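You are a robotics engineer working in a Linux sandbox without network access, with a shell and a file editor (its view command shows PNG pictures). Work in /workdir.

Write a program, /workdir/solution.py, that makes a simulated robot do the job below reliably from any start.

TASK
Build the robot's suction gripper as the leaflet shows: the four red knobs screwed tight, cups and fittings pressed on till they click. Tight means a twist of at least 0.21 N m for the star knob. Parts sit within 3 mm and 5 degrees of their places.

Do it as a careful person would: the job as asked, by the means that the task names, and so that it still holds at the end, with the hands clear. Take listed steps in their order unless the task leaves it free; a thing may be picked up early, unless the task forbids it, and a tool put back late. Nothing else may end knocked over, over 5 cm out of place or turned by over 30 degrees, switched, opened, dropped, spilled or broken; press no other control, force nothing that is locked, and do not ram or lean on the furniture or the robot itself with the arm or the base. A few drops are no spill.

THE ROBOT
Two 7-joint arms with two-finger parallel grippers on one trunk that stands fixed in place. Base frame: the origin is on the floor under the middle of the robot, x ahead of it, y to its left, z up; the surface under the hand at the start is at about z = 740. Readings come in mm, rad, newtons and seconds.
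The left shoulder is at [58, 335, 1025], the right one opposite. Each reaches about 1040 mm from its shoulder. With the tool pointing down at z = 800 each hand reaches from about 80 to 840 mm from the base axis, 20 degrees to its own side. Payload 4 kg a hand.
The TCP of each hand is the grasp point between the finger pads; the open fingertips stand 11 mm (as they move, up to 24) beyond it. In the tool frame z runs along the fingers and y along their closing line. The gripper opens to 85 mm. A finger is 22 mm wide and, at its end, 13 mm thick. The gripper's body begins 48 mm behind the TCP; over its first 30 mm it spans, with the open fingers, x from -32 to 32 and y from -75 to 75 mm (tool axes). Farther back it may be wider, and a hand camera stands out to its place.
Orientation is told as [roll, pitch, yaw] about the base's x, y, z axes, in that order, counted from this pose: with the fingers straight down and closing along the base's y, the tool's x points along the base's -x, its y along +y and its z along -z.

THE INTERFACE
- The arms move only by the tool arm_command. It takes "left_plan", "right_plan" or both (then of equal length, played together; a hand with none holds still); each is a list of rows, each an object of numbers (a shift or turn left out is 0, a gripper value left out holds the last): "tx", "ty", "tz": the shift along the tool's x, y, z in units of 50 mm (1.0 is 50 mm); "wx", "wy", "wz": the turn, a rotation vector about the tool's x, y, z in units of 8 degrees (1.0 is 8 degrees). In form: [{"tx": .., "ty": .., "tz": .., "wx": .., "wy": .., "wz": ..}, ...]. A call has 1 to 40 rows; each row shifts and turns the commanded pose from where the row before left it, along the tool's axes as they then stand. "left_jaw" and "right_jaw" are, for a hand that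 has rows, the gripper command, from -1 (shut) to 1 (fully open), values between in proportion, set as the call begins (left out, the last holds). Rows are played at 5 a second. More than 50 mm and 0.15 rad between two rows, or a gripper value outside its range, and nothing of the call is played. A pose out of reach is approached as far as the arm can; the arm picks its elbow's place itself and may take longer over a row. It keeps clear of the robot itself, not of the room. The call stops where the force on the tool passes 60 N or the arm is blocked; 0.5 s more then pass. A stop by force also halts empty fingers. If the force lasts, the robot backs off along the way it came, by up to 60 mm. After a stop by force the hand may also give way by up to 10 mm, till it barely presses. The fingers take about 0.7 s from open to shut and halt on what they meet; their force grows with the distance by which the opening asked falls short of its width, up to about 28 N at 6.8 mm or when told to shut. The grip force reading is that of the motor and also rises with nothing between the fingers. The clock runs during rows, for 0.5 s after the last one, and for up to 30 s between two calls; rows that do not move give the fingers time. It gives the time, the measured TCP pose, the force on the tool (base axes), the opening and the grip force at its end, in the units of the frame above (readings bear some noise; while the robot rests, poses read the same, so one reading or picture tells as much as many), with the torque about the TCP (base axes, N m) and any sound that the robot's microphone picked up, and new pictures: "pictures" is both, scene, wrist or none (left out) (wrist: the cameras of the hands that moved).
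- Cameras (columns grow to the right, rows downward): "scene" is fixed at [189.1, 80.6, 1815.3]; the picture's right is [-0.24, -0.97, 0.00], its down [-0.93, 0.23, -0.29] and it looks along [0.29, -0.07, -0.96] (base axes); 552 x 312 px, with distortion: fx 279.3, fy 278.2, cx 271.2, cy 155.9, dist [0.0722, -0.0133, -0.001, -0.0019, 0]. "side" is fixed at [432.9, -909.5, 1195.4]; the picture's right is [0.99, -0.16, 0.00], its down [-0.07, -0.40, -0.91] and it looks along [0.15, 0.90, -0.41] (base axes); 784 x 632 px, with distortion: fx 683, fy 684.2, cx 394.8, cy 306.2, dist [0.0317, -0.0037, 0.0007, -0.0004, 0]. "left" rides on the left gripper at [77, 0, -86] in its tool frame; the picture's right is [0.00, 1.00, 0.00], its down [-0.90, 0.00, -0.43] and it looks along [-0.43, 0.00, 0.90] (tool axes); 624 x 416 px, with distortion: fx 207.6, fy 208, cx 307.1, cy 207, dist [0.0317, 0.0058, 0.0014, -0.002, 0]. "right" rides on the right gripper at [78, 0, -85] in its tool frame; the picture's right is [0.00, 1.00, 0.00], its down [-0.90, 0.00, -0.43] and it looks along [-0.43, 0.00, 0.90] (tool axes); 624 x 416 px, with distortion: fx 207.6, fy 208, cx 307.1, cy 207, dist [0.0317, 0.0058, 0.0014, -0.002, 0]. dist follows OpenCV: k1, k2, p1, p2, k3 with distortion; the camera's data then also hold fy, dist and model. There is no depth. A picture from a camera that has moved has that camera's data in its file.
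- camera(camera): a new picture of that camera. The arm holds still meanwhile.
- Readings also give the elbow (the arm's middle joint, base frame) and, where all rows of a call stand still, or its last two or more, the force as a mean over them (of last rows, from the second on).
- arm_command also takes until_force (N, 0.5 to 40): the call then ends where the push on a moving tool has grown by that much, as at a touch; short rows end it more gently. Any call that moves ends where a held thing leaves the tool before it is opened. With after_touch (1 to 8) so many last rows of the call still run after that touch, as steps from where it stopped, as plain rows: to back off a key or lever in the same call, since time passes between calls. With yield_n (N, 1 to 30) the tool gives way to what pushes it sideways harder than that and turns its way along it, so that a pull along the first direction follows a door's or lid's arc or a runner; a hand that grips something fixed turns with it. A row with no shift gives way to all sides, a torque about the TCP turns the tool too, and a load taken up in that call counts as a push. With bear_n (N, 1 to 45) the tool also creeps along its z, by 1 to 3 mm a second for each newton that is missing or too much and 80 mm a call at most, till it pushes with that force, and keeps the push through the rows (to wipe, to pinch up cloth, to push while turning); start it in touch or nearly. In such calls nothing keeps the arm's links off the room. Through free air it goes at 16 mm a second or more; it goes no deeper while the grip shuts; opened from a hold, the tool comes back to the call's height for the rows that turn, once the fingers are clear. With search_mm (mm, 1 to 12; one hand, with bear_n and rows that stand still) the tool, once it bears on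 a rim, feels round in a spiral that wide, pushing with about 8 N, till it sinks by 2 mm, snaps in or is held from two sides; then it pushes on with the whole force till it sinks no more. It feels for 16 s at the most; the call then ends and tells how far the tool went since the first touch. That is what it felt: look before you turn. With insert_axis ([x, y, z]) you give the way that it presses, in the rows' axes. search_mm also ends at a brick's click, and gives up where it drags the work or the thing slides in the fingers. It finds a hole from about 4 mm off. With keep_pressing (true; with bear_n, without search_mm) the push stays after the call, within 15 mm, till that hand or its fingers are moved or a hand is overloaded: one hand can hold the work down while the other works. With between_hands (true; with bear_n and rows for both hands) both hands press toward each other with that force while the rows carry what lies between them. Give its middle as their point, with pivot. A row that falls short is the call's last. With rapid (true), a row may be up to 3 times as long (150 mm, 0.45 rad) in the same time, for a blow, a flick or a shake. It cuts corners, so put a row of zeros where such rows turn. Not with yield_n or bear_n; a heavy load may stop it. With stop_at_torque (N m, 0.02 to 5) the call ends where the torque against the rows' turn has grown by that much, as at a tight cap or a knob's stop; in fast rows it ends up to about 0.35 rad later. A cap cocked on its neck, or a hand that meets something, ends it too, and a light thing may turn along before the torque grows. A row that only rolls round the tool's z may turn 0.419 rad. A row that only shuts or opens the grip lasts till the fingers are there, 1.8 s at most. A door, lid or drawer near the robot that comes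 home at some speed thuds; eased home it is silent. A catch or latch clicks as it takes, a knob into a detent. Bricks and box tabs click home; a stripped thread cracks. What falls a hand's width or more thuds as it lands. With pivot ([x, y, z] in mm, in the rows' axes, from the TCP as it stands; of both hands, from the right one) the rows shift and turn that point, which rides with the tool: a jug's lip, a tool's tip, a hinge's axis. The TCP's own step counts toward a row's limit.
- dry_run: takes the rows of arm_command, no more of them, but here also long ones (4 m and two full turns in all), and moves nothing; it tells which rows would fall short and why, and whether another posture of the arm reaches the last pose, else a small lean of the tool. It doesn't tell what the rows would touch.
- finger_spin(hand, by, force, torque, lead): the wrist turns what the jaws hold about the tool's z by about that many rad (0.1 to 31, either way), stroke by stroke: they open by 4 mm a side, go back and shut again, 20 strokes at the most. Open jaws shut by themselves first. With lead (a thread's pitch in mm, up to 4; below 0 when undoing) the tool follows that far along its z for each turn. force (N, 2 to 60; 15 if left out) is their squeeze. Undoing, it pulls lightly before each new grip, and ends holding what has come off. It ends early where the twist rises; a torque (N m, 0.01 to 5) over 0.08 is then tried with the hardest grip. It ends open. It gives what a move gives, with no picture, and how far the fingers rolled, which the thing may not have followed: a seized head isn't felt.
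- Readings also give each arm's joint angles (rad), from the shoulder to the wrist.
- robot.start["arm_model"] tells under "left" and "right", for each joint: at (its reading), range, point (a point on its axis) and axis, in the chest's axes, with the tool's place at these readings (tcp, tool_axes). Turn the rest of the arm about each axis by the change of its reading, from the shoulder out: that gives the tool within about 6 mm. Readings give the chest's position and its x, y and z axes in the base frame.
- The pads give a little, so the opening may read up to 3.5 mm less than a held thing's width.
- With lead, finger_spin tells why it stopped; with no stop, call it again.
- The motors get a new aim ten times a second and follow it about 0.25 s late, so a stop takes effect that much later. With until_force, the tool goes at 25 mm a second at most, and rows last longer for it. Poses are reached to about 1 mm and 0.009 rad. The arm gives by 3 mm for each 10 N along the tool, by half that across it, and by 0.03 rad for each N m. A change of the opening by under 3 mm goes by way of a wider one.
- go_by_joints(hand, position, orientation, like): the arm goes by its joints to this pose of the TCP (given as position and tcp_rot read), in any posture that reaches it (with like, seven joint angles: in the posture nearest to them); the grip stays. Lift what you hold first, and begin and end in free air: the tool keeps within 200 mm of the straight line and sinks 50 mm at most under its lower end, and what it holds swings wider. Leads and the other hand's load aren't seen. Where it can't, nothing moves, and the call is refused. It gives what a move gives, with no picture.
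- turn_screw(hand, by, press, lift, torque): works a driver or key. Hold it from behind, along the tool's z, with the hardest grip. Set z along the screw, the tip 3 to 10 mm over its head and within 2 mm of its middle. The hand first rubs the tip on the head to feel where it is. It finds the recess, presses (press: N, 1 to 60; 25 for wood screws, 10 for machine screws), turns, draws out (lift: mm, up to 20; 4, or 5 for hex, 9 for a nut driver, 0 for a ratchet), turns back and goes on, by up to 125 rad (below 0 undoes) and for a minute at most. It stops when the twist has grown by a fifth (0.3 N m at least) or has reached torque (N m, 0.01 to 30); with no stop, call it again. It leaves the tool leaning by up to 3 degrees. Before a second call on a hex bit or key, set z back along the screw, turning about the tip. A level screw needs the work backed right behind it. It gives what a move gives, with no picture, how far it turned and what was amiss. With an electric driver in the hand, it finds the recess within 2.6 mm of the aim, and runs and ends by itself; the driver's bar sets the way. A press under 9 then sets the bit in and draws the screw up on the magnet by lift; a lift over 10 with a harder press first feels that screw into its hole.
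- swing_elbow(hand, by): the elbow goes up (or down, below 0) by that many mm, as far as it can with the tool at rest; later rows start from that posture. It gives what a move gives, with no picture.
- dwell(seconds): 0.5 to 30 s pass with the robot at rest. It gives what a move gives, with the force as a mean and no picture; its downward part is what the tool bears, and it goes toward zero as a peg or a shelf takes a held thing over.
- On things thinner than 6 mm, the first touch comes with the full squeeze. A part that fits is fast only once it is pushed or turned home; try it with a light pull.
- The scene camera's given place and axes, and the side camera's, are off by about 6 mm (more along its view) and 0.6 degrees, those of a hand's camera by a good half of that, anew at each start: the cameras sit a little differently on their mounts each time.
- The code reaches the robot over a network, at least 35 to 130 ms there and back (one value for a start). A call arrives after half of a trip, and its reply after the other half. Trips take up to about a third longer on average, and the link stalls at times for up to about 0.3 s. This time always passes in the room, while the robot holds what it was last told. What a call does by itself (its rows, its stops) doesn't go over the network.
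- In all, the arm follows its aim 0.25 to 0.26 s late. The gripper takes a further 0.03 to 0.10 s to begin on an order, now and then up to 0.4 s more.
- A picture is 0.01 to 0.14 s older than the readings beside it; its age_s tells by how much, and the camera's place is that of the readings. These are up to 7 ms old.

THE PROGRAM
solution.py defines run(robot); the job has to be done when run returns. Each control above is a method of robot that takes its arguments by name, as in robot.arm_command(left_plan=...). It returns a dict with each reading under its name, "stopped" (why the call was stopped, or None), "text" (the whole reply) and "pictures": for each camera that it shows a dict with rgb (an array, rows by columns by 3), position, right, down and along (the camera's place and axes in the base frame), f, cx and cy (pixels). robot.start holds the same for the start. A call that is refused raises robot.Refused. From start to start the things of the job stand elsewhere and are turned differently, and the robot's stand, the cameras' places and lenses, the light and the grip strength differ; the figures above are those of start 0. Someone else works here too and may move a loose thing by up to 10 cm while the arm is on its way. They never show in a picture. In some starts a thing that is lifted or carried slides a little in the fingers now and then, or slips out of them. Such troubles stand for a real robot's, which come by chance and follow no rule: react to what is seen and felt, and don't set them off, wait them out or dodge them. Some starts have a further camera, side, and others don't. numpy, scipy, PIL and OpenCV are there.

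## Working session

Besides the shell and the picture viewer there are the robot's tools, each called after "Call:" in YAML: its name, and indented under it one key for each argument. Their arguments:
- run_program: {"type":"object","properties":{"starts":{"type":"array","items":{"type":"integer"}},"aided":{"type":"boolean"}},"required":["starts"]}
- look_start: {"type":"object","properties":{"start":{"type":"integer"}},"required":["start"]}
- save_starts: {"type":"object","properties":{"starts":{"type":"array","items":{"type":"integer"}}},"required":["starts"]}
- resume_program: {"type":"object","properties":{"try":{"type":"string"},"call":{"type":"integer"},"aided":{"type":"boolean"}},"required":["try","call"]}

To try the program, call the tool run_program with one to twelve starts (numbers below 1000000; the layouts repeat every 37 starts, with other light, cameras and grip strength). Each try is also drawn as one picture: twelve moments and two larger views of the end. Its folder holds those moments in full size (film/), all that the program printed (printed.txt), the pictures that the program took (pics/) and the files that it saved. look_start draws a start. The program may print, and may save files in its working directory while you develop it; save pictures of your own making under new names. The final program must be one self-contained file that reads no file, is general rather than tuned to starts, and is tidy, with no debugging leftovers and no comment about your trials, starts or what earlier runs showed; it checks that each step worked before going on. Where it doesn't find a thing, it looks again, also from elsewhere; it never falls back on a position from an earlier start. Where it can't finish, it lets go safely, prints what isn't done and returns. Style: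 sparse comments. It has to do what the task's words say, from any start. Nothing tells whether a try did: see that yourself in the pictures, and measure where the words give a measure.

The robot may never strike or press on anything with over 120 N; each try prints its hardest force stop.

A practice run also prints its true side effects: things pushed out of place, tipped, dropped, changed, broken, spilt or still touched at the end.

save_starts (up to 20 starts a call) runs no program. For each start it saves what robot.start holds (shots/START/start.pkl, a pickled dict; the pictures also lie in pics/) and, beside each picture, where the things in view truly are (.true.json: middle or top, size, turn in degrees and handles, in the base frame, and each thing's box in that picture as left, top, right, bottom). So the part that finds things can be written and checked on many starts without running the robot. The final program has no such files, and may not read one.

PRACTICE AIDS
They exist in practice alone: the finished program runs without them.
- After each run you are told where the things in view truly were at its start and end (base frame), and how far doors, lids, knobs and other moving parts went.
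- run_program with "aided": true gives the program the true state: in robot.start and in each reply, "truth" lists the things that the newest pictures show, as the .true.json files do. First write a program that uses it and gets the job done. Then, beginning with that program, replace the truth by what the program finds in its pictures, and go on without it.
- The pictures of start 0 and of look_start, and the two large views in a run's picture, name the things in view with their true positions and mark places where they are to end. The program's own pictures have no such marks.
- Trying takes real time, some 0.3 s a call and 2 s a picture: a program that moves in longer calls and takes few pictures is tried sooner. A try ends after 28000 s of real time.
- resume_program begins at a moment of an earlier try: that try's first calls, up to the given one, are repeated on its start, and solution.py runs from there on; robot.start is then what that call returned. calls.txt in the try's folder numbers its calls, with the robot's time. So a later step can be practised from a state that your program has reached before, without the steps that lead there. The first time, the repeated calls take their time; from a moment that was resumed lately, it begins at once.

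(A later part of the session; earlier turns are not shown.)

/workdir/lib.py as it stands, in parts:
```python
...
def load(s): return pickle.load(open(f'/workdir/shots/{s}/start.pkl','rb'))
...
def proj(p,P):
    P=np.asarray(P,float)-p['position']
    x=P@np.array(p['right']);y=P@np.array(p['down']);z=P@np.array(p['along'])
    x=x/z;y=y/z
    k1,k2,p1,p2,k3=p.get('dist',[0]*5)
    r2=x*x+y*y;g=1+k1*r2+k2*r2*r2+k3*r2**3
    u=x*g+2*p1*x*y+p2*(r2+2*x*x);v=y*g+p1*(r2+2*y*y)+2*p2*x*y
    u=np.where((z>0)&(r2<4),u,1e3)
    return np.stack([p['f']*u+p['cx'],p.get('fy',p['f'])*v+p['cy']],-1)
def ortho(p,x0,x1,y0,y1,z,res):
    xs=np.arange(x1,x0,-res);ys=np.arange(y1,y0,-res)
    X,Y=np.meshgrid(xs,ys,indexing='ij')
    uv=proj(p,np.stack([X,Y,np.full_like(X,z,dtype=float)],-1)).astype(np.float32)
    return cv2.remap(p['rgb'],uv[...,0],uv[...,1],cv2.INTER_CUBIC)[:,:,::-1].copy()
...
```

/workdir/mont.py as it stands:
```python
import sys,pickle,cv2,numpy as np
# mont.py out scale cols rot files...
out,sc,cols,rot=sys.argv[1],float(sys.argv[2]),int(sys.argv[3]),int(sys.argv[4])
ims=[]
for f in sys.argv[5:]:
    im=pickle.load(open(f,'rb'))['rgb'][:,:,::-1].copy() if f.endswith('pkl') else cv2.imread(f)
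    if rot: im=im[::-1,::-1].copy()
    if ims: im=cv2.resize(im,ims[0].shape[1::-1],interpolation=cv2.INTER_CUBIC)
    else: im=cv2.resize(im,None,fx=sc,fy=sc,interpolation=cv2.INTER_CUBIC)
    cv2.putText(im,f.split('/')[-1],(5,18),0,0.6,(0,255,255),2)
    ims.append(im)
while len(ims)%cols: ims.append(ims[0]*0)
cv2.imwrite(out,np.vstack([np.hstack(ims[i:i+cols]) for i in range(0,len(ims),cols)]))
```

```bash
cd /workdir; R=$(ls -d runs/* | tail -1); echo $R; cut -c1-250 $R/printed.txt | tail -n +20
```

```text
runs/004_start0
left t 1.9 p [401.7, 448.5, 997.8] r [-0.003, -0.002, 0.0] F [-0.7, -0.2, 0.2] T [-0.02, -0.01, 0.02] w 85.2 g 0.0 stop None
       err [ 1.7 -1.5 -2.2] [-0.003 -0.002 -0.   ]
tracked
right t 4.1 p [558.8, 3.8, 949.1] r [0.0, 0.0, 0.0] F [-0.1, 1.8, -0.3] T [-0.01, -0.02, -0.01] w 85.3 g 0.0 stop None
       err [-1.2  3.8 -0.9] [0. 0. 0.]
right t 5.6 p [559.8, -0.3, 858.1] r [0.0, 0.0, 0.0] F [0.2, -0.1, -0.2] T [0.0, -0.03, 0.03] w 85.3 g 0.0 stop None
       err [-0.2 -0.3 -1.9] [0. 0. 0.]
right t 9.2 p [520.8, -40.2, 859.1] r [-0.002, 0.0, -1.569] F [-0.6, 0.2, -0.2] T [0.05, -0.05, 0.02] w 85.3 g 0.1 stop None
       err [ 0.8 -0.2 -0.9] [-0.     0.002  0.001]
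right t 12.6 p [468.8, 0.4, 860.1] r [0.004, -0.003, -3.0] F [0.4, -0.7, -0.1] T [0.04, -0.02, 0.03] w 85.3 g 0.1 stop None
       err [-1.2  0.4  0.1] [-0.004  0.002  0.   ]
right t 16.1 p [480.5, 40.3, 879.8] r [0.0, -0.002, 1.784] F [-0.6, 0.5, -1.0] T [-0.02, 0.01, 0.0] w 85.3 g 0.0 stop None
       err [ 0.5  0.3 -0.2] [0.002 0.    0.001]
right t 19.5 p [481.0, -0.1, 950.5] r [-0.004, 0.004, -3.005] F [-0.1, 0.0, 0.9] T [0.0, 0.04, 0.01] w 85.3 g 0.1 stop None
       err [ 1.  -0.1  0.5] [ 0.005 -0.003 -0.005]
right t 22.9 p [520.0, -40.7, 949.8] r [0.003, 0.002, -1.571] F [-0.1, 0.5, 0.0] T [0.01, 0.01, 0.03] w 85.3 g 0.0 stop None
       err [ 0.  -0.7 -0.2] [ 0.002 -0.003 -0.001]
right t 26.6 p [559.9, 1.1, 998.6] r [0.0, -0.002, 0.0] F [0.5, 0.0, 0.5] T [-0.02, -0.02, 0.0] w 85.3 g 0.1 stop None
       err [-0.1  1.1 -1.4] [ 0.    -0.002  0.   ]
small steps
right t 27.4 p [559.9, 1.1, 998.8] r [0.0, -0.002, 0.0] F [-0.4, 0.2, 0.3] T [-0.01, 0.03, 0.03] w 85.3 g 0.0 stop None
right t 28.2 p [558.5, 0.2, 998.9] r [0.0, -0.002, 0.0] F [-0.1, -0.4, 1.6] T [0.02, 0.0, 0.0] w 85.3 g 0.1 stop None
right t 29.0 p [558.5, 0.3, 999.0] r [0.0, -0.002, 0.0] F [0.3, -0.1, -0.6] T [0.02, -0.01, -0.02] w 85.3 g 0.1 stop None
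right t 29.8 p [557.6, -0.3, 998.9] r [0.0, -0.002, 0.0] F [0.6, 0.4, 0.1] T [-0.01, -0.02, -0.03] w 85.3 g 0.0 stop None
right t 30.6 p [557.5, -0.3, 998.7] r [0.0, -0.002, 0.0] F [-0.4, 0.3, -0.1] T [0.01, 0.02, -0.01] w 85.3 g 0.0 stop None
right t 31.5 p [557.5, -0.3, 998.7] r [0.0, -0.002, 0.0] F [0.7, -0.3, 0.2] T [0.0, 0.02, -0.01] w 85.3 g 0.1 stop None
right t 32.3 p [557.6, 0.7, 998.8] r [0.0, -0.002, 0.0] F [-0.3, -0.2, 0.3] T [0.0, 0.0, 0.01] w 85.3 g 0.0 stop None
right t 33.1 p [557.7, 0.8, 999.8] r [0.0, -0.002, 0.0] F [-0.3, -0.6, 0.8] T [0.03, 0.07, 0.0] w 85.3 g 0.2 stop None
right t 33.9 p [557.8, 1.2, 999.5] r [0.0, -0.002, 0.0] F [-0.3, -0.3, 0.1] T [0.01, 0.01, -0.01] w 85.3 g 0.0 stop None
right t 34.7 p [558.0, 2.6, 999.4] r [0.0, -0.002, 0.0] F [0.0, 0.4, 0.7] T [-0.01, 0.0, 0.02] w 85.3 g 0.0 stop None
right t 35.5 p [558.1, 2.4, 998.3] r [0.0, -0.002, 0.0] F [0.5, 0.2, 0.3] T [0.03, 0.01, 0.0] w 85.3 g 0.0 stop None
right t 36.3 p [558.1, 2.4, 998.4] r [0.0, -0.002, 0.0] F [0.4, 0.0, -0.1] T [-0.05, 0.02, 0.0] w 85.3 g 0.1 stop None
right t 37.0 p [558.1, 2.4, 998.4] r [0.0, -0.002, 0.0] F [0.2, -0.1, 0.2] T [-0.01, -0.02, 0.0] w 85.3 g 0.1 stop None
right t 37.9 p [558.1, 2.6, 997.5] r [0.0, -0.002, 0.0] F [0.7, 0.4, 0.2] T [0.02, 0.01, -0.02] w 85.3 g 0.1 stop None
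right t 38.6 p [558.0, 2.6, 997.5] r [0.0, -0.002, 0.0] F [0.0, 0.1, -0.7] T [-0.01, 0.0, 0.02] w 85.3 g 0.0 stop None
right t 39.4 p [558.0, 2.6, 997.5] r [0.0, -0.002, 0.0] F [-0.4, 0.7, 0.4] T [-0.01, 0.01, 0.02] w 85.3 g 0.0 stop None
right t 40.2 p [557.0, 1.8, 996.5] r [-0.008, 0.0, 0.0] F [0.2, 0.3, 0.2] T [0.02, 0.01, -0.05] w 85.3 g 0.1 stop None
right t 41.0 p [557.5, 1.6, 996.4] r [-0.008, 0.0, 0.0] F [0.3, 0.2, 0.0] T [0.02, 0.0, -0.02] w 85.3 g 0.0 stop None
right t 41.8 p [556.5, 1.9, 996.2] r [-0.008, 0.0, 0.0] F [-0.8, 0.2, -1.1] T [0.03, -0.02, 0.03] w 85.3 g 0.0 stop None
right t 42.8 p [557.7, 2.1, 996.9] r [-0.015, 0.002, 0.0] F [0.3, 0.0, 0.0] T [-0.03, 0.0, -0.02] w 85.3 g 0.0 stop None
right t 44.3 p [557.5, 1.8, 996.6] r [-0.017, 0.002, 0.0] F [-0.5, -0.8, 0.2] T [-0.01, -0.02, -0.02] w 85.3 g 0.0 stop None
right t 45.9 p [557.5, 1.8, 996.6] r [-0.017, 0.002, 0.0] F [0.4, -0.6, -0.8] T [-0.02, 0.0, -0.02] w 85.3 g 0.0 stop None
right t 47.5 p [557.5, 1.8, 996.6] r [-0.017, 0.002, 0.0] F [0.3, 0.9, -0.3] T [0.01, 0.02, 0.01] w 85.3 g 0.1 stop None
measured
right t 48.5 p [558.7, 0.7, 950.8] r [0.002, -0.002, 0.002] F [-0.7, -0.6, 1.2] T [-0.02, -0.01, -0.02] w 85.3 g 0.0 stop None
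       err [-1.3  0.7  0.8] [ 0.002 -0.002  0.002]
right t 49.3 p [559.9, 0.2, 949.3] r [0.0, 0.0, 0.002] F [-0.2, -0.1, 0.5] T [-0.01, 0.02, 0.0] w 85.3 g 0.0 stop None
       err [-0.1  0.2 -0.7] [0.    0.    0.002]
right t 50.1 p [560.5, -1.1, 950.4] r [0.002, 0.0, 0.002] F [0.1, 0.2, 0.0] T [0.02, 0.0, -0.01] w 85.3 g 0.0 stop None
       err [ 0.5 -1.1  0.4] [0.002 0.    0.002]
right t 51.3 p [509.1, -55.0, 862.8] r [0.002, -0.003, -0.009] F [-0.7, -0.5, -0.1] T [0.02, 0.0, -0.01] w 85.3 g 0.1 stop None
       err [-0.9  0.   2.8] [ 0.002 -0.003 -0.009]
right t 52.0 p [510.2, -53.9, 858.3] r [0.002, -0.002, 0.002] F [-0.4, 0.1, 0.4] T [0.03, 0.02, 0.01] w 85.3 g 0.1 stop None
       err [ 0.2  1.1 -1.7] [ 0.002 -0.002  0.002]
right t 52.8 p [510.0, -55.1, 860.2] r [-0.007, 0.002, 0.002] F [0.4, 0.1, 0.4] T [0.0, 0.01, 0.02] w 85.3 g 0.0 stop None
       err [ 0.  -0.1  0.2] [-0.007  0.002  0.002]
right t 54.2 p [508.4, -54.9, 830.8] r [0.002, 0.002, 0.002] F [-0.9, 0.0, -0.4] T [0.0, -0.01, -0.01] w 0.0 g 21.6 stop None
       err [-1.6  0.1  0.8] [0.002 0.002 0.002]
right t 55.5 p [509.3, -56.6, 823.9] r [0.002, 0.002, 0.0] F [-0.3, -0.9, 0.1] T [-0.01, -0.02, -0.01] w 0.0 g 22.5 stop stopped in row 3 (right hand): the force on the tool changed by as much as was asked; the commanded pose now lies on the row's li
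    | stopped in row 3 (right hand): the force on the tool changed by as much as was asked; the commanded pose now lies on the row's line, as far along as the tool got
       err [-0.7 -1.6 43.9] [ 0.002  0.002 -0.   ]
right t 56.8 p [509.4, -56.5, 823.9] r [0.002, 0.002, 0.002] F [0.3, -0.4, -0.1] T [0.01, -0.03, 0.01] w 0.0 g 21.7 stop None
right t 57.8 p [510.8, -53.6, 899.1] r [0.002, 0.002, 0.0] F [-0.7, -0.6, -1.1] T [0.03, 0.0, 0.0] w 0.0 g 21.8 stop None
       err [ 0.8  1.4 -0.9] [ 0.002  0.002 -0.   ]
right t 59.9 p [397.3, -350.5, 902.4] r [0.0, 0.0, -0.005] F [0.4, 0.2, -0.1] T [-0.04, -0.01, 0.03] w 0.0 g 21.9 stop None
       err [-2.7 -0.5  2.4] [ 0.     0.    -0.005]
right t 61.1 p [400.1, -346.8, 776.5] r [-0.003, 0.001, 0.002] F [-0.1, 0.1, -0.6] T [0.01, -0.02, 0.02] w 0.0 g 22.0 stop None
       err [ 0.1  3.2 -3.5] [-0.003  0.001  0.002]
right t 62.7 p [401.7, -349.2, 763.9] r [-0.005, -0.001, 0.002] F [0.1, 0.6, 0.8] T [0.01, 0.0, 0.02] w 0.0 g 22.1 stop stopped in row 5 (right hand): the force on the tool changed by as much as was asked; the commanded pose now lies on the row's lin
    | stopped in row 5 (right hand): the force on the tool changed by as much as was asked; the commanded pose now lies on the row's line, as far along as the tool got
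       err [ 1.7  0.8 23.9] [-0.005 -0.001  0.002]
right t 64.0 p [401.7, -349.0, 763.9] r [-0.005, -0.001, 0.002] F [1.0, 0.8, 0.4] T [0.04, -0.01, -0.01] w 0.0 g 21.7 stop None
right t 65.4 p [399.0, -348.3, 779.2] r [0.003, -0.003, 0.002] F [-0.6, 0.1, -0.1] T [-0.01, 0.03, 0.01] w 43.1 g 0.0 stop None
       err [-1.   1.7 -0.8] [ 0.003 -0.003  0.002]
right t 67.1 p [401.0, -350.5, 762.1] r [0.002, -0.002, 0.002] F [0.1, 0.2, 1.4] T [-0.04, 0.0, 0.01] w 43.1 g 0.0 stop stopped in row 6 (right hand): the force on the tool changed by as much as was asked; the commanded pose now lies on the row's lin
    | stopped in row 6 (right hand): the force on the tool changed by as much as was asked; the commanded pose now lies on the row's line, as far along as the tool got
       err [ 1.  -0.5 22.1] [ 0.002 -0.002  0.002]
right t 68.4 p [400.9, -351.5, 761.9] r [0.003, -0.003, 0.002] F [-0.6, -0.2, -0.2] T [-0.01, 0.02, -0.04] w 43.1 g 0.1 stop None
right t 69.8 p [399.3, -349.9, 779.2] r [0.003, 0.004, -0.004] F [-0.5, 0.1, 0.4] T [-0.02, 0.01, -0.02] w 84.9 g 0.1 stop None
       err [-0.7  0.1 -0.8] [ 0.003  0.004 -0.004]
right t 71.9 p [401.7, -350.8, 751.0] r [0.0, 0.003, -0.005] F [-1.1, -0.8, 1.2] T [-0.04, -0.01, -0.03] w 84.9 g 0.6 stop stopped in row 8 (right hand): the force on the tool changed by as much as was asked; the commanded pose now lies on the row's 
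    | stopped in row 8 (right hand): the force on the tool changed by as much as was asked; the commanded pose now lies on the row's line, as far along as the tool got
       err [ 1.7 -0.8 11. ] [ 0.     0.003 -0.005]
right t 73.2 p [401.8, -349.8, 751.1] r [0.004, 0.004, -0.003] F [0.1, -0.7, 0.8] T [-0.02, -0.01, 0.01] w 84.9 g 0.3 stop None
right t 75.2 p [398.8, -447.7, 998.6] r [0.0, -0.005, 0.007] F [-0.7, -0.8, -0.6] T [0.02, 0.01, 0.02] w 84.9 g 0.0 stop None
       err [-1.2  2.3 -1.4] [ 0.    -0.005  0.007]
left t 78.4 p [561.1, 0.3, 947.5] r [0.0, 0.0, 0.0] F [0.7, -0.7, -0.1] T [0.01, 0.01, -0.03] w 85.2 g 0.2 stop None
       err [ 1.1  0.3 -2.5] [0. 0. 0.]
left t 79.8 p [558.1, -0.3, 862.7] r [0.0, 0.0, 0.0] F [-0.8, -0.8, -0.7] T [-0.04, -0.02, 0.02] w 85.2 g 0.1 stop None
       err [-1.9 -0.3  2.7] [0. 0. 0.]
left t 83.5 p [520.1, 40.7, 859.5] r [0.003, -0.002, 1.572] F [-0.8, -0.4, 0.0] T [0.0, 0.0, 0.0] w 85.2 g 0.1 stop None
       err [ 0.1  0.7 -0.5] [0.002 0.003 0.002]
left t 86.8 p [469.6, -0.9, 859.9] r [0.003, 0.003, 2.998] F [0.0, 0.4, -0.5] T [-0.01, 0.0, 0.0] w 85.2 g 0.1 stop None
       err [-0.4 -0.9 -0.1] [-0.003 -0.003 -0.002]
left t 90.3 p [479.3, -38.9, 880.2] r [0.002, 0.007, -1.786] F [-0.3, 1.5, -0.2] T [-0.01, 0.01, -0.03] w 85.2 g 0.1 stop None
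       err [-0.7  1.1  0.2] [ 0.006 -0.003 -0.003]
left t 93.8 p [480.2, -1.6, 950.0] r [0.001, 0.003, 3.005] F [-0.2, 0.8, -0.5] T [0.02, 0.01, 0.02] w 85.2 g 0.0 stop None
       err [ 0.2 -1.6  0. ] [-0.001 -0.003  0.005]
left t 97.3 p [519.5, 41.0, 949.2] r [0.002, 0.002, 1.565] F [-0.2, 0.2, -0.2] T [0.02, -0.01, -0.01] w 85.2 g 0.1 stop None
       err [-0.5  1.  -0.8] [-0.002  0.002 -0.005]
left t 101.0 p [561.7, 0.4, 1000.6] r [-0.004, 0.005, 0.004] F [0.1, -0.5, -0.3] T [-0.01, 0.0, -0.03] w 85.2 g 0.0 stop None
       err [1.7 0.4 0.6] [-0.004  0.005  0.004]
```

```bash
cd /workdir; python3 -c "
from lib import *
R='runs/004_start0/'
P=[pickle.load(open(R+f'p{i:03d}.pkl','rb')) for i in (1,2,3,4,13,15)]
ims=[]
for p in P:
    im=ortho(p,400,620,-110,110,800,0.35)
    ims.append(im)
cv2.imwrite('v/a.png',np.vstack([np.hstack(ims[:3]),np.hstack(ims[3:])]))
"; python3 mont.py v/b.png 1.2 2 0 runs/004_start0/p00{8,9}.pkl runs/004_start0/p01{0,1}.pkl
```

```text
(no output)
```

View /workdir/v/a.png

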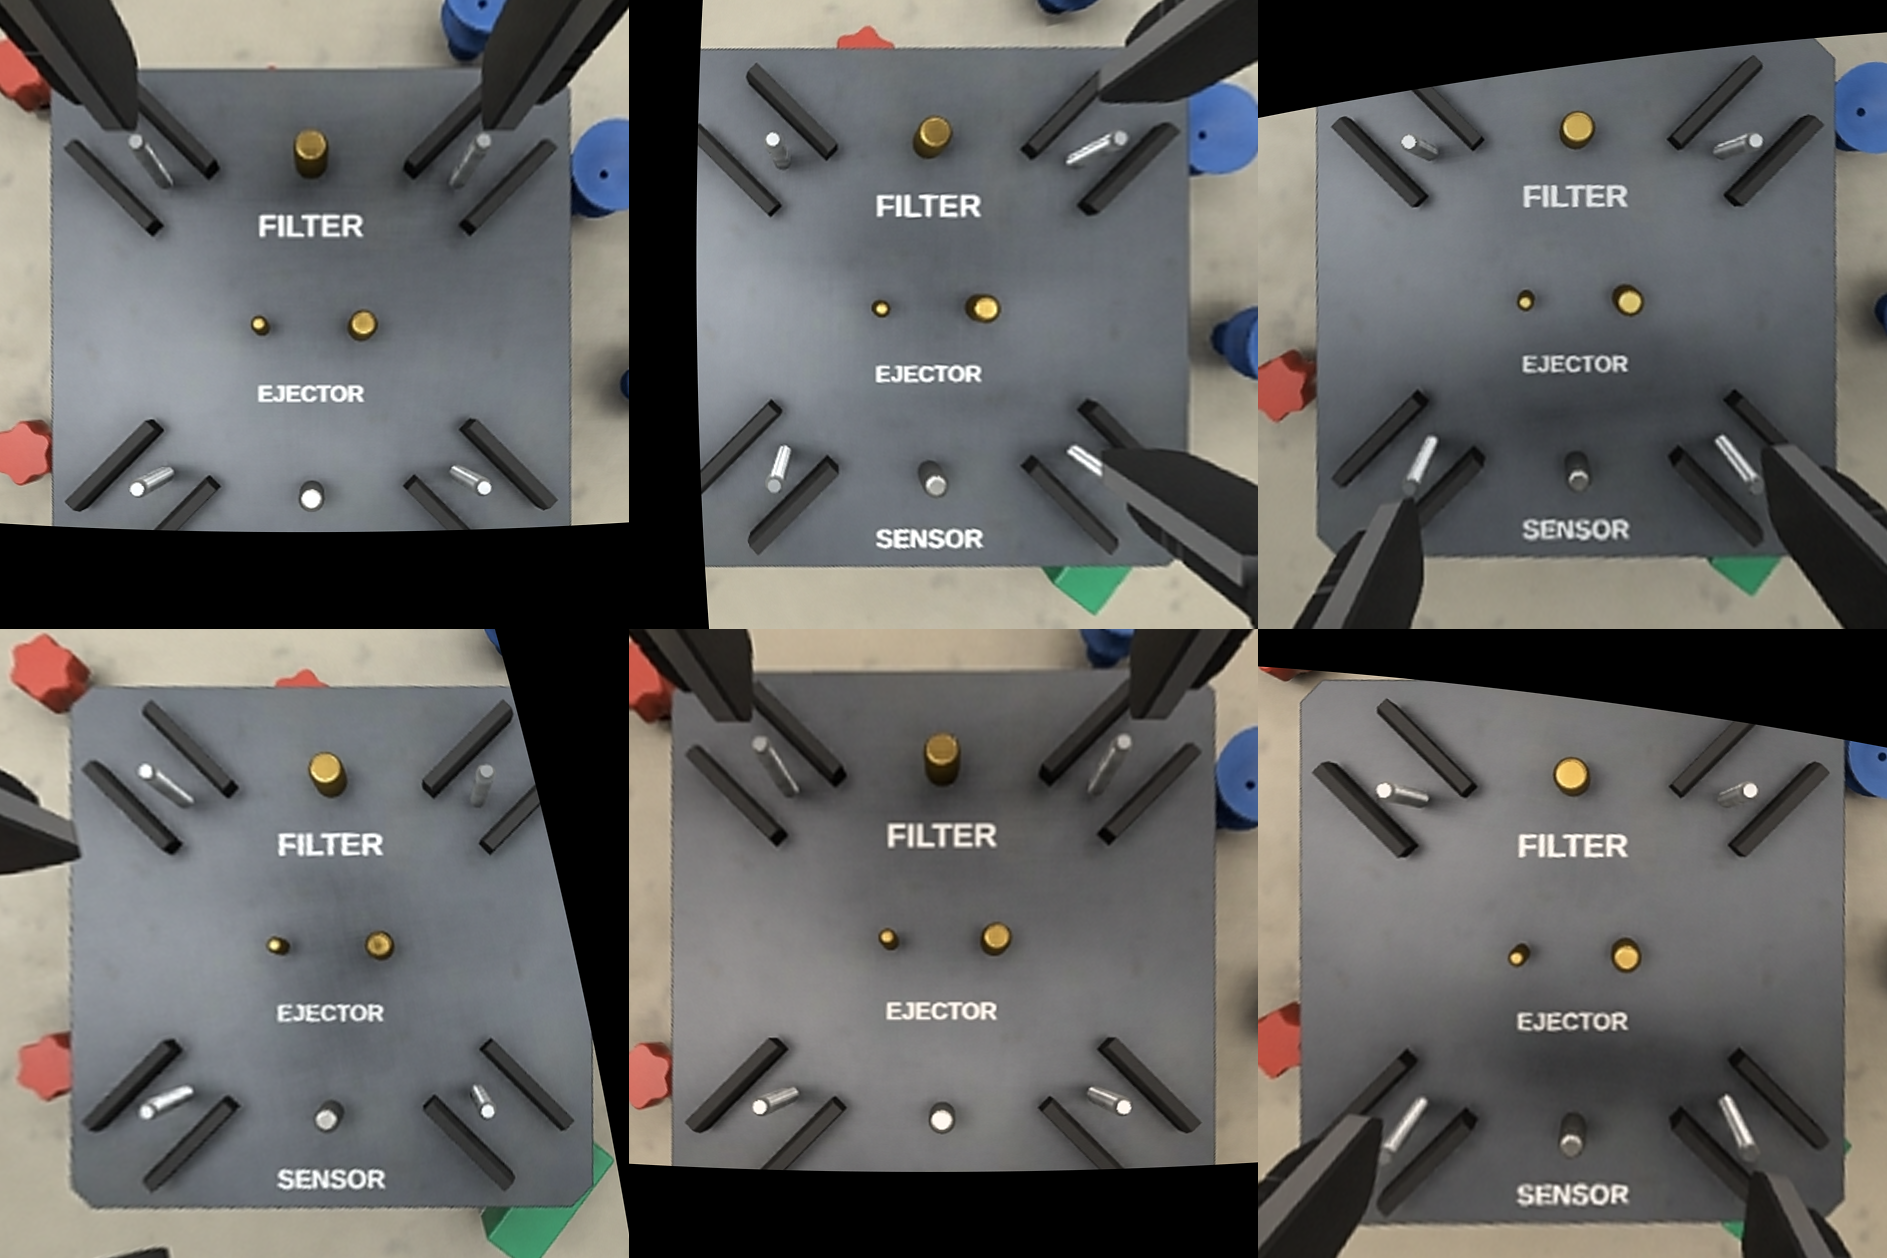

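View /workdir/v/b.png

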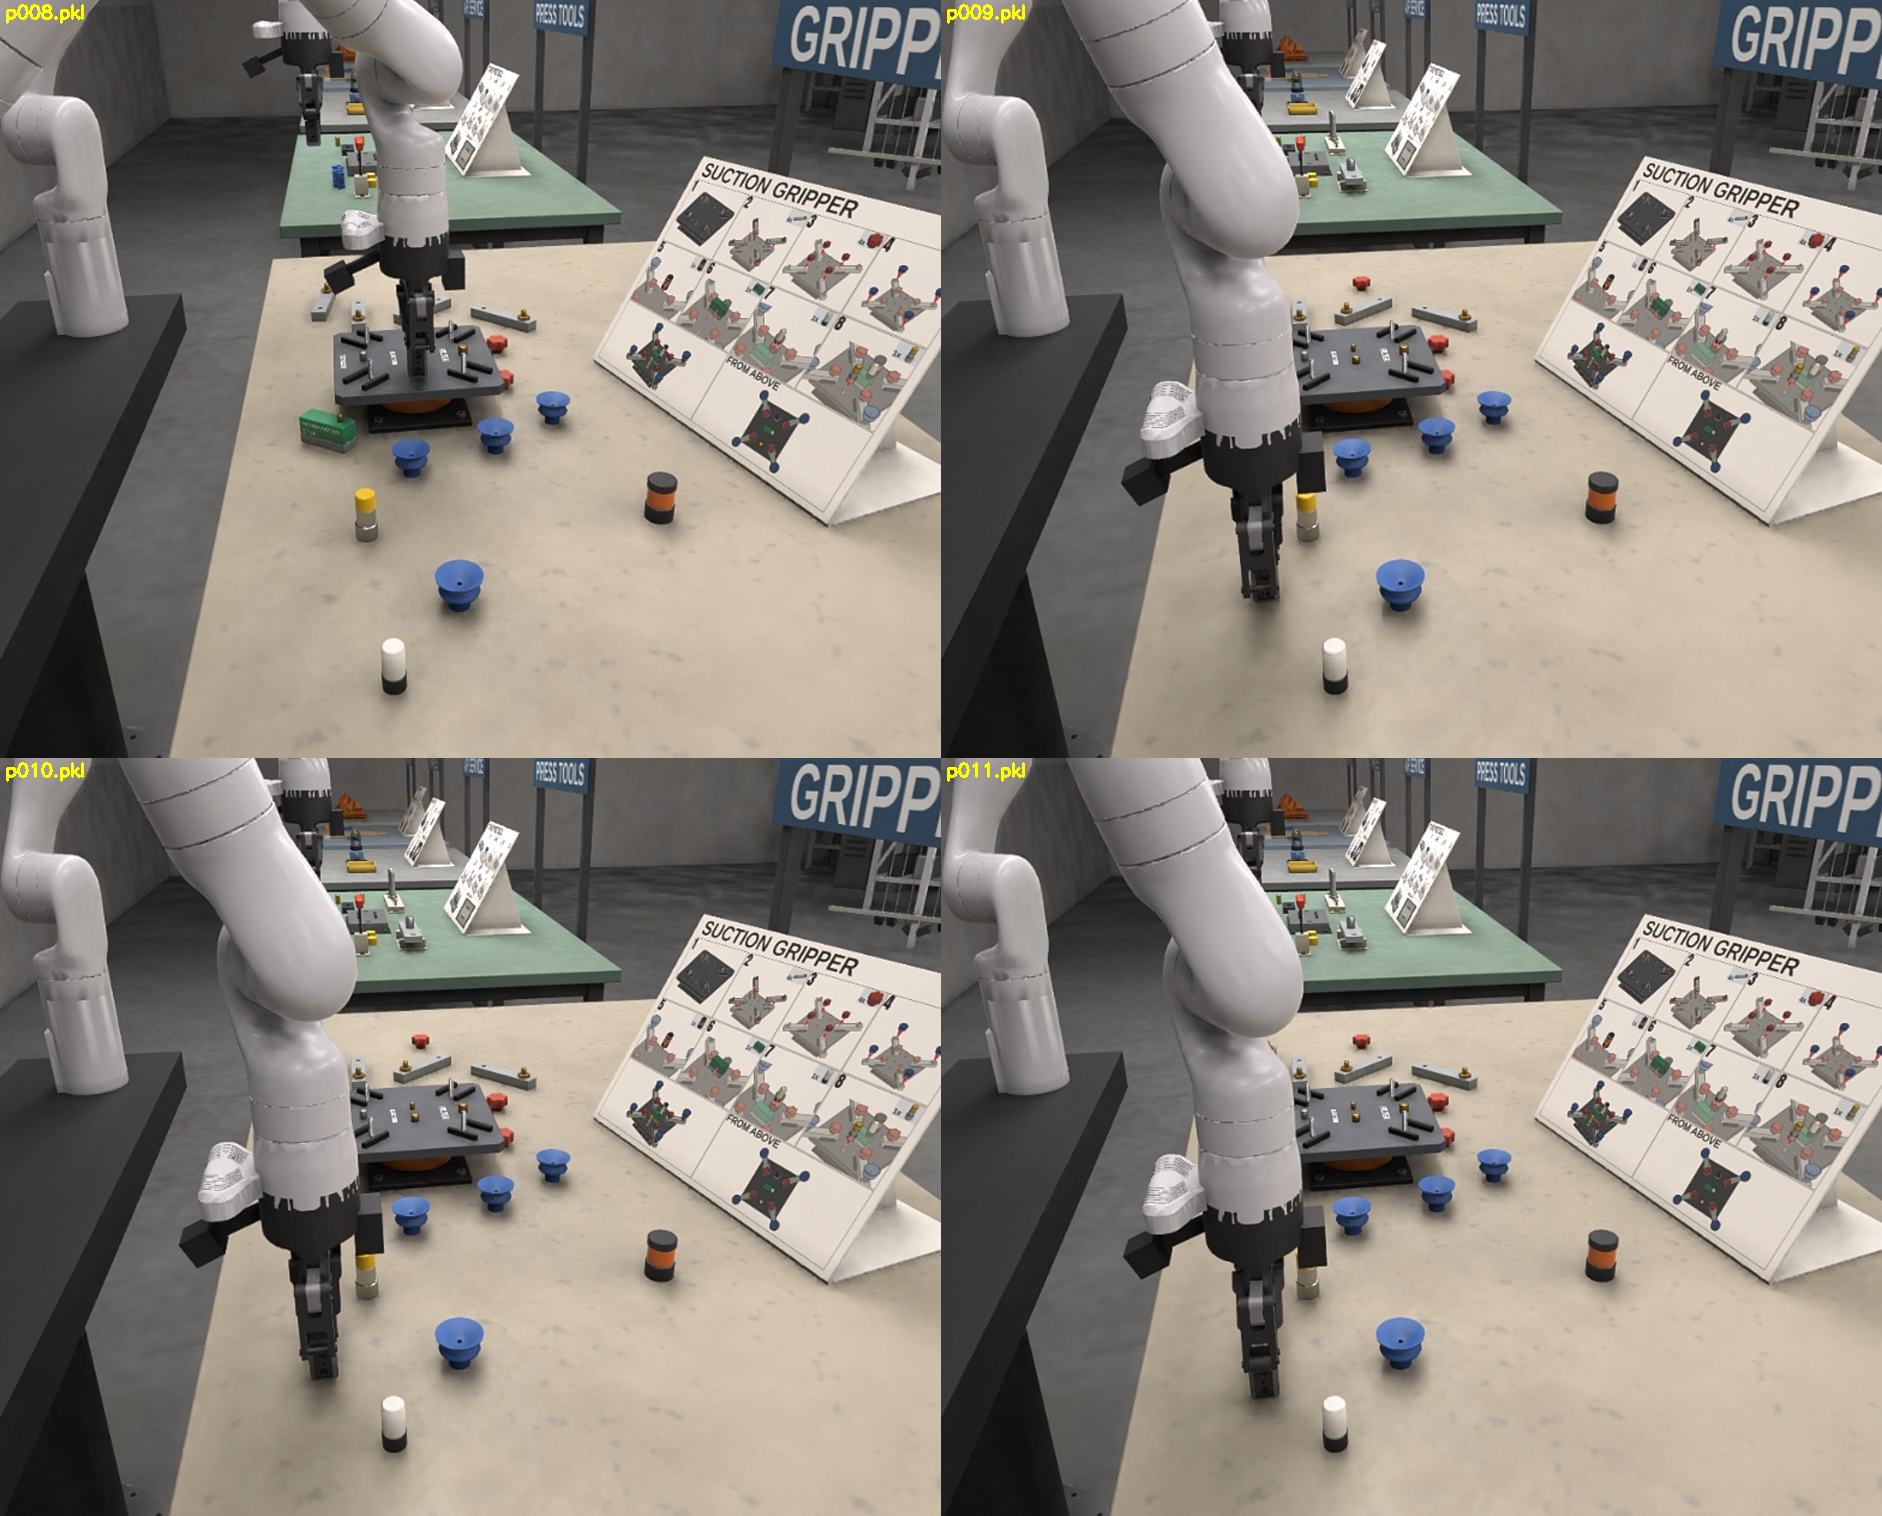

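```bash
cd /workdir; cat > cal0.py <<'EOF'
from lib import *
from scipy.spatial.transform import Rotation as Rot
from scipy.optimize import least_squares
from scipy.ndimage import map_coordinates
np.set_printoptions(suppress=True,precision=3,linewidth=200)
def corr(p,d,k=None):
    q=dict(p); R=np.array([p['right'],p['down'],p['along']]).T
    u,_,vt=np.linalg.svd(R);R=u@vt
    q['position']=p['position']+R@d[:3]; R=R@Rot.from_rotvec(d[3:6]*1e-2).as_matrix()
    q['right'],q['down'],q['along']=R.T
    if k is not None:
        q['f']=p['f']*(1+k[0]*1e-2);q['fy']=p['fy']*(1+k[0]*1e-2);q['cx']=p['cx']+k[1];q['cy']=p['cy']+k[2]
    return q
def model(h,half=90):
    s=np.linspace(-80,80,41);P=[];N=[]
    for k in range(4):
        a=h[2]*1e-2+k*np.pi/2;n=np.array([np.cos(a),np.sin(a),0]);t=np.array([-n[1],n[0],0])
        P.append(np.array([h[0],h[1],800])+n*half+s[:,None]*t);N.append(np.tile(n,(len(s),1)))
    return np.vstack(P),np.vstack(N)
def edges(p,P,N,rng):
    uv=proj(p,P);T=np.cross(N,[0,0,1]);t=proj(p,P+T*.5)-uv;t/=np.linalg.norm(t,axis=1)[:,None]+1e-9
    n=np.stack([t[:,1],-t[:,0]],1);n*=np.sign(((proj(p,P+N*.5)-uv)*n).sum(1))[:,None]
    g=p['rgb'].astype(np.float32).mean(2)
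    s=np.arange(-rng-2,rng+2.01,.25)
    pr=0
    for o in(-1,0,1):
        Q=uv[:,None]+s[None,:,None]*n[:,None]+o*t[:,None]
        pr=pr+map_coordinates(g,[Q[...,1],Q[...,0]],order=1,cval=np.nan)/3
    d=(pr[:,6:]-pr[:,:-6]);ss=s[3:-3]
    d=np.nan_to_num(d,nan=0); i=d.argmax(1).clip(4,len(ss)-5);r=np.arange(len(i))
    w=np.stack([d[r,i+k] for k in range(-4,5)],1);w=np.maximum(w-w.max(1)[:,None]*.5,0)
    off=ss[i]+(w*np.arange(-4,5)*.25).sum(1)/(w.sum(1)+1e-9)
    ok=(d[r,i]>25)&(pr[r,np.maximum(i-4,0)]>55)&np.isfinite(pr).all(1)
    return uv+off[:,None]*n,n,ok
def calib(P,h0,half=False,intr=False):
    x=np.r_[h0,np.zeros(6),90,0,0,0.]
    for rng in(10,6,3,2,2):
        M=model(x[:3],x[9]);E=[edges(corr(p,x[3:9],x[10:]),*M,rng) for p in P]
        def res(x):
            M=model(x[:3],x[9])[0]
            return np.concatenate([(((proj(corr(p,x[3:9],x[10:]),M)-e[0])*e[1]).sum(1))[e[2]] for p,e in zip(P,E)]+[[(x[9]-90)*(0 if half else 1e3)],x[10:]*(0.01 if intr else 1e3)])
        r=least_squares(res,x,loss='soft_l1',f_scale=.2);x=r.x
    print(x,'n',len(r.fun),'mad',np.median(abs(r.fun)))
    print('  per view',[round(float(np.median(abs((((proj(corr(p,x[3:9],x[10:]),model(x[:3],x[9])[0])-e[0])*e[1]).sum(1))[e[2]]))),2) for p,e in zip(P,E)])
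    return x
if __name__=='__main__':
    R='runs/004_start0/'
    PR=[pickle.load(open(R+f'p{i:03d}.pkl','rb')) for i in range(8)]
    PL=[pickle.load(open(R+f'p{i:03d}.pkl','rb')) for i in range(12,20)]
    out={}
    for n,P in (('right',PR),('left',PL)):
        calib(P,[510,0,0],True,True);calib(P,[510,0,0],False,False)
        calib(P[:3],[510,0,0],True,False);calib([P[0],P[3],P[6]],[510,0,0],True,False)
        out[n]=calib(P,[510,0,0],True,False)
    pickle.dump(out,open('cal0.pkl','wb'))
EOF
python3 cal0.py
```

```text
[510.307  -0.384   0.158  -1.089   6.462  -4.484   0.31   -0.442  -0.102  95.404   0.031  -0.269  -0.802] n 887 mad 0.11551950929549323
  per view [0.07, 0.15, 0.13, 0.16, 0.1, 0.1, 0.15, 0.09]
[510.237   0.066  -4.506   0.674   5.728   5.846   0.506  -2.919   3.804  90.      0.      0.      0.   ] n 811 mad 0.5235265681114529
  per view [0.42, 0.62, 0.99, 0.42, 0.27, 0.48, 0.62, 0.54]
[510.268  -0.388  -1.904   0.109   7.012  -3.722   0.291  -1.493   1.627  95.006   0.      0.     -0.   ] n 309 mad 0.10114556443764222
  per view [0.1, 0.11, 0.1]
[510.323  -0.298   0.297  -1.668   6.255  -3.871  -0.007  -0.122  -0.113  94.923   0.     -0.     -0.   ] n 357 mad 0.11125261546970094
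  per view [0.09, 0.14, 0.12]
[510.298  -0.362  -0.181  -1.138   6.675  -4.088   0.127  -0.44    0.23   95.112   0.     -0.     -0.   ] n 884 mad 0.13120856376371304
  per view [0.1, 0.15, 0.14, 0.15, 0.1, 0.12, 0.16, 0.15]
[508.916  -0.065   0.32   -2.229  -1.862  -0.355   0.067   0.84    0.112  94.969   0.19   -0.386  -0.409] n 889 mad 0.14928696088516782
  per view [0.16, 0.16, 0.2, 0.17, 0.08, 0.14, 0.18, 0.15]
[508.857  -0.284   4.695  -4.089  -1.404   9.12    0.665   3.366  -3.774  90.      0.     -0.      0.   ] n 863 mad 0.9853554219144214
  per view [1.64, 0.33, 0.62, 0.31, 0.37, 1.03, 1.61, 1.8]
[508.579   1.17  -13.7     4.051  -1.691  -0.046   0.044  -5.395  12.598  94.848  -0.      0.     -0.   ] n 317 mad 0.09745403399663168
  per view [0.12, 0.13, 0.07]
[509.061  -0.043  -2.696  -0.269  -1.878  -0.15   -0.083  -0.655   2.705  94.925   0.      0.     -0.   ] n 347 mad 0.11657871614036233
  per view [0.12, 0.12, 0.11]
[508.899  -0.092   0.876  -2.445  -1.611   0.081   0.014   1.223  -0.379  94.877   0.     -0.     -0.   ] n 885 mad 0.14201315029379274
  per view [0.19, 0.13, 0.2, 0.14, 0.11, 0.13, 0.15, 0.13]
```

```bash
cd /workdir; cat > m1.py <<'EOF'
from cal0 import *
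import cal0
R='runs/004_start0/'
PR=[pickle.load(open(R+f'p{i:03d}.pkl','rb')) for i in range(8)]
PL=[pickle.load(open(R+f'p{i:03d}.pkl','rb')) for i in range(12,20)]
def calib2(P,h0):
    x=np.r_[h0,np.zeros(6)]
    for rng in(10,6,3,2,2):
        M=model(x[:3],95);E=[edges(corr(p,x[3:9]),*M,rng) for p in P]
        def res(x):
            M=model(x[:3],95)[0]
            return np.concatenate([(((proj(corr(p,x[3:9]),M)-e[0])*e[1]).sum(1))[e[2]] for p,e in zip(P,E)]+[x[3:6]/3.5*.5,x[6:9]/.6*.5])
        r=least_squares(res,x,loss='soft_l1',f_scale=.2);x=r.x
    print(x,np.median(abs(r.fun)))
    for p,e in zip(P,E):
        M=lambda h:model(h,95)[0]
        r=least_squares(lambda h:(((proj(corr(p,x[3:9]),M(h[:3])+[0,0,h[3]])-e[0])*e[1]).sum(1))[e[2]],np.r_[x[:3],0],loss='soft_l1',f_scale=.2)
        print('   ',r.x,np.median(abs(r.fun)),p['position'])
    return x
if __name__=='__main__':
  out={}
  for n,P in (('right',PR),('left',PL)):
    x=out[n]=calib2(P,[510,0,0])
  pickle.dump(out,open('cal0.pkl','wb'))
  x=out['right'];ims=[]
  for i in(1,2,3,4):
    im=ortho(corr(PR[i],x[3:]),x[0]-100,x[0]+100,x[1]-100,x[1]+100,800,0.2)
    for k in range(0,1001,50):
        im[k:k+1]=im[k:k+1]*.6+(0,100,0);im[:,k:k+1]=im[:,k:k+1]*.6+(0,100,0)
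    ims.append(im)
  cv2.imwrite('v/a.png',np.vstack([np.hstack(ims[:2]),np.hstack(ims[2:])]))
EOF
python3 m1.py
```

```text
[510.297  -0.36   -0.213  -1.125   6.656  -3.874   0.137  -0.457   0.26 ] 0.12571535920740148
    [510.341  -0.226  -0.221   0.049] 0.08035667554395473 [ 480.6    3.6 1033.4]
    [510.158  -0.483  -0.187   0.144] 0.06910432945174122 [482.   -0.9 943. ]
    [510.322  -0.666  -0.266  -0.148] 0.07766079732277298 [520.8  38.1 943.9]
    [510.426  -0.433  -0.204   0.029] 0.09791334108522459 [547.1  11.4 944.3]
    [510.232  -0.328  -0.221   0.002] 0.09293553309088635 [497.4 -36.8 964.3]
    [510.303  -0.187  -0.137   0.209] 0.10744124356461811 [ 558.8   10.2 1035.4]
    [510.189  -0.245  -0.162  -0.157] 0.11111735396568 [ 519.9   37.4 1034.9]
    [510.316  -0.354  -0.311   0.076] 0.1396219182554653 [ 481.6    1.  1083.3]
[508.902  -0.087   0.706  -2.413  -1.648  -0.167  -0.016   1.157  -0.221] 0.15124733533498622
    [509.102  -0.256   0.779  -0.228] 0.12403031007733285 [ 483.2    0.4 1033.3]
    [508.641  -0.114   0.653   0.011] 0.08866451209361528 [480.1  -0.3 948.5]
    [508.746   0.139   0.582   0.032] 0.07901581344913408 [519.2 -36.2 945.4]
    [508.902   0.051   0.654  -0.024] 0.09475878320415985 [544.4 -11.5 946.3]
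    [508.962  -0.101   0.778   0.019] 0.08944743031167104 [494.4  35.6 966.8]
    [509.03    0.032   0.76   -0.245] 0.08185383369458915 [ 555.3  -11.6 1036.2]
    [508.819  -0.251   0.748   0.129] 0.09032603145646151 [ 518.1  -36.  1035.5]
    [508.935  -0.136   0.606   0.097] 0.13525619942654724 [ 484.3    0.5 1087.1]
```

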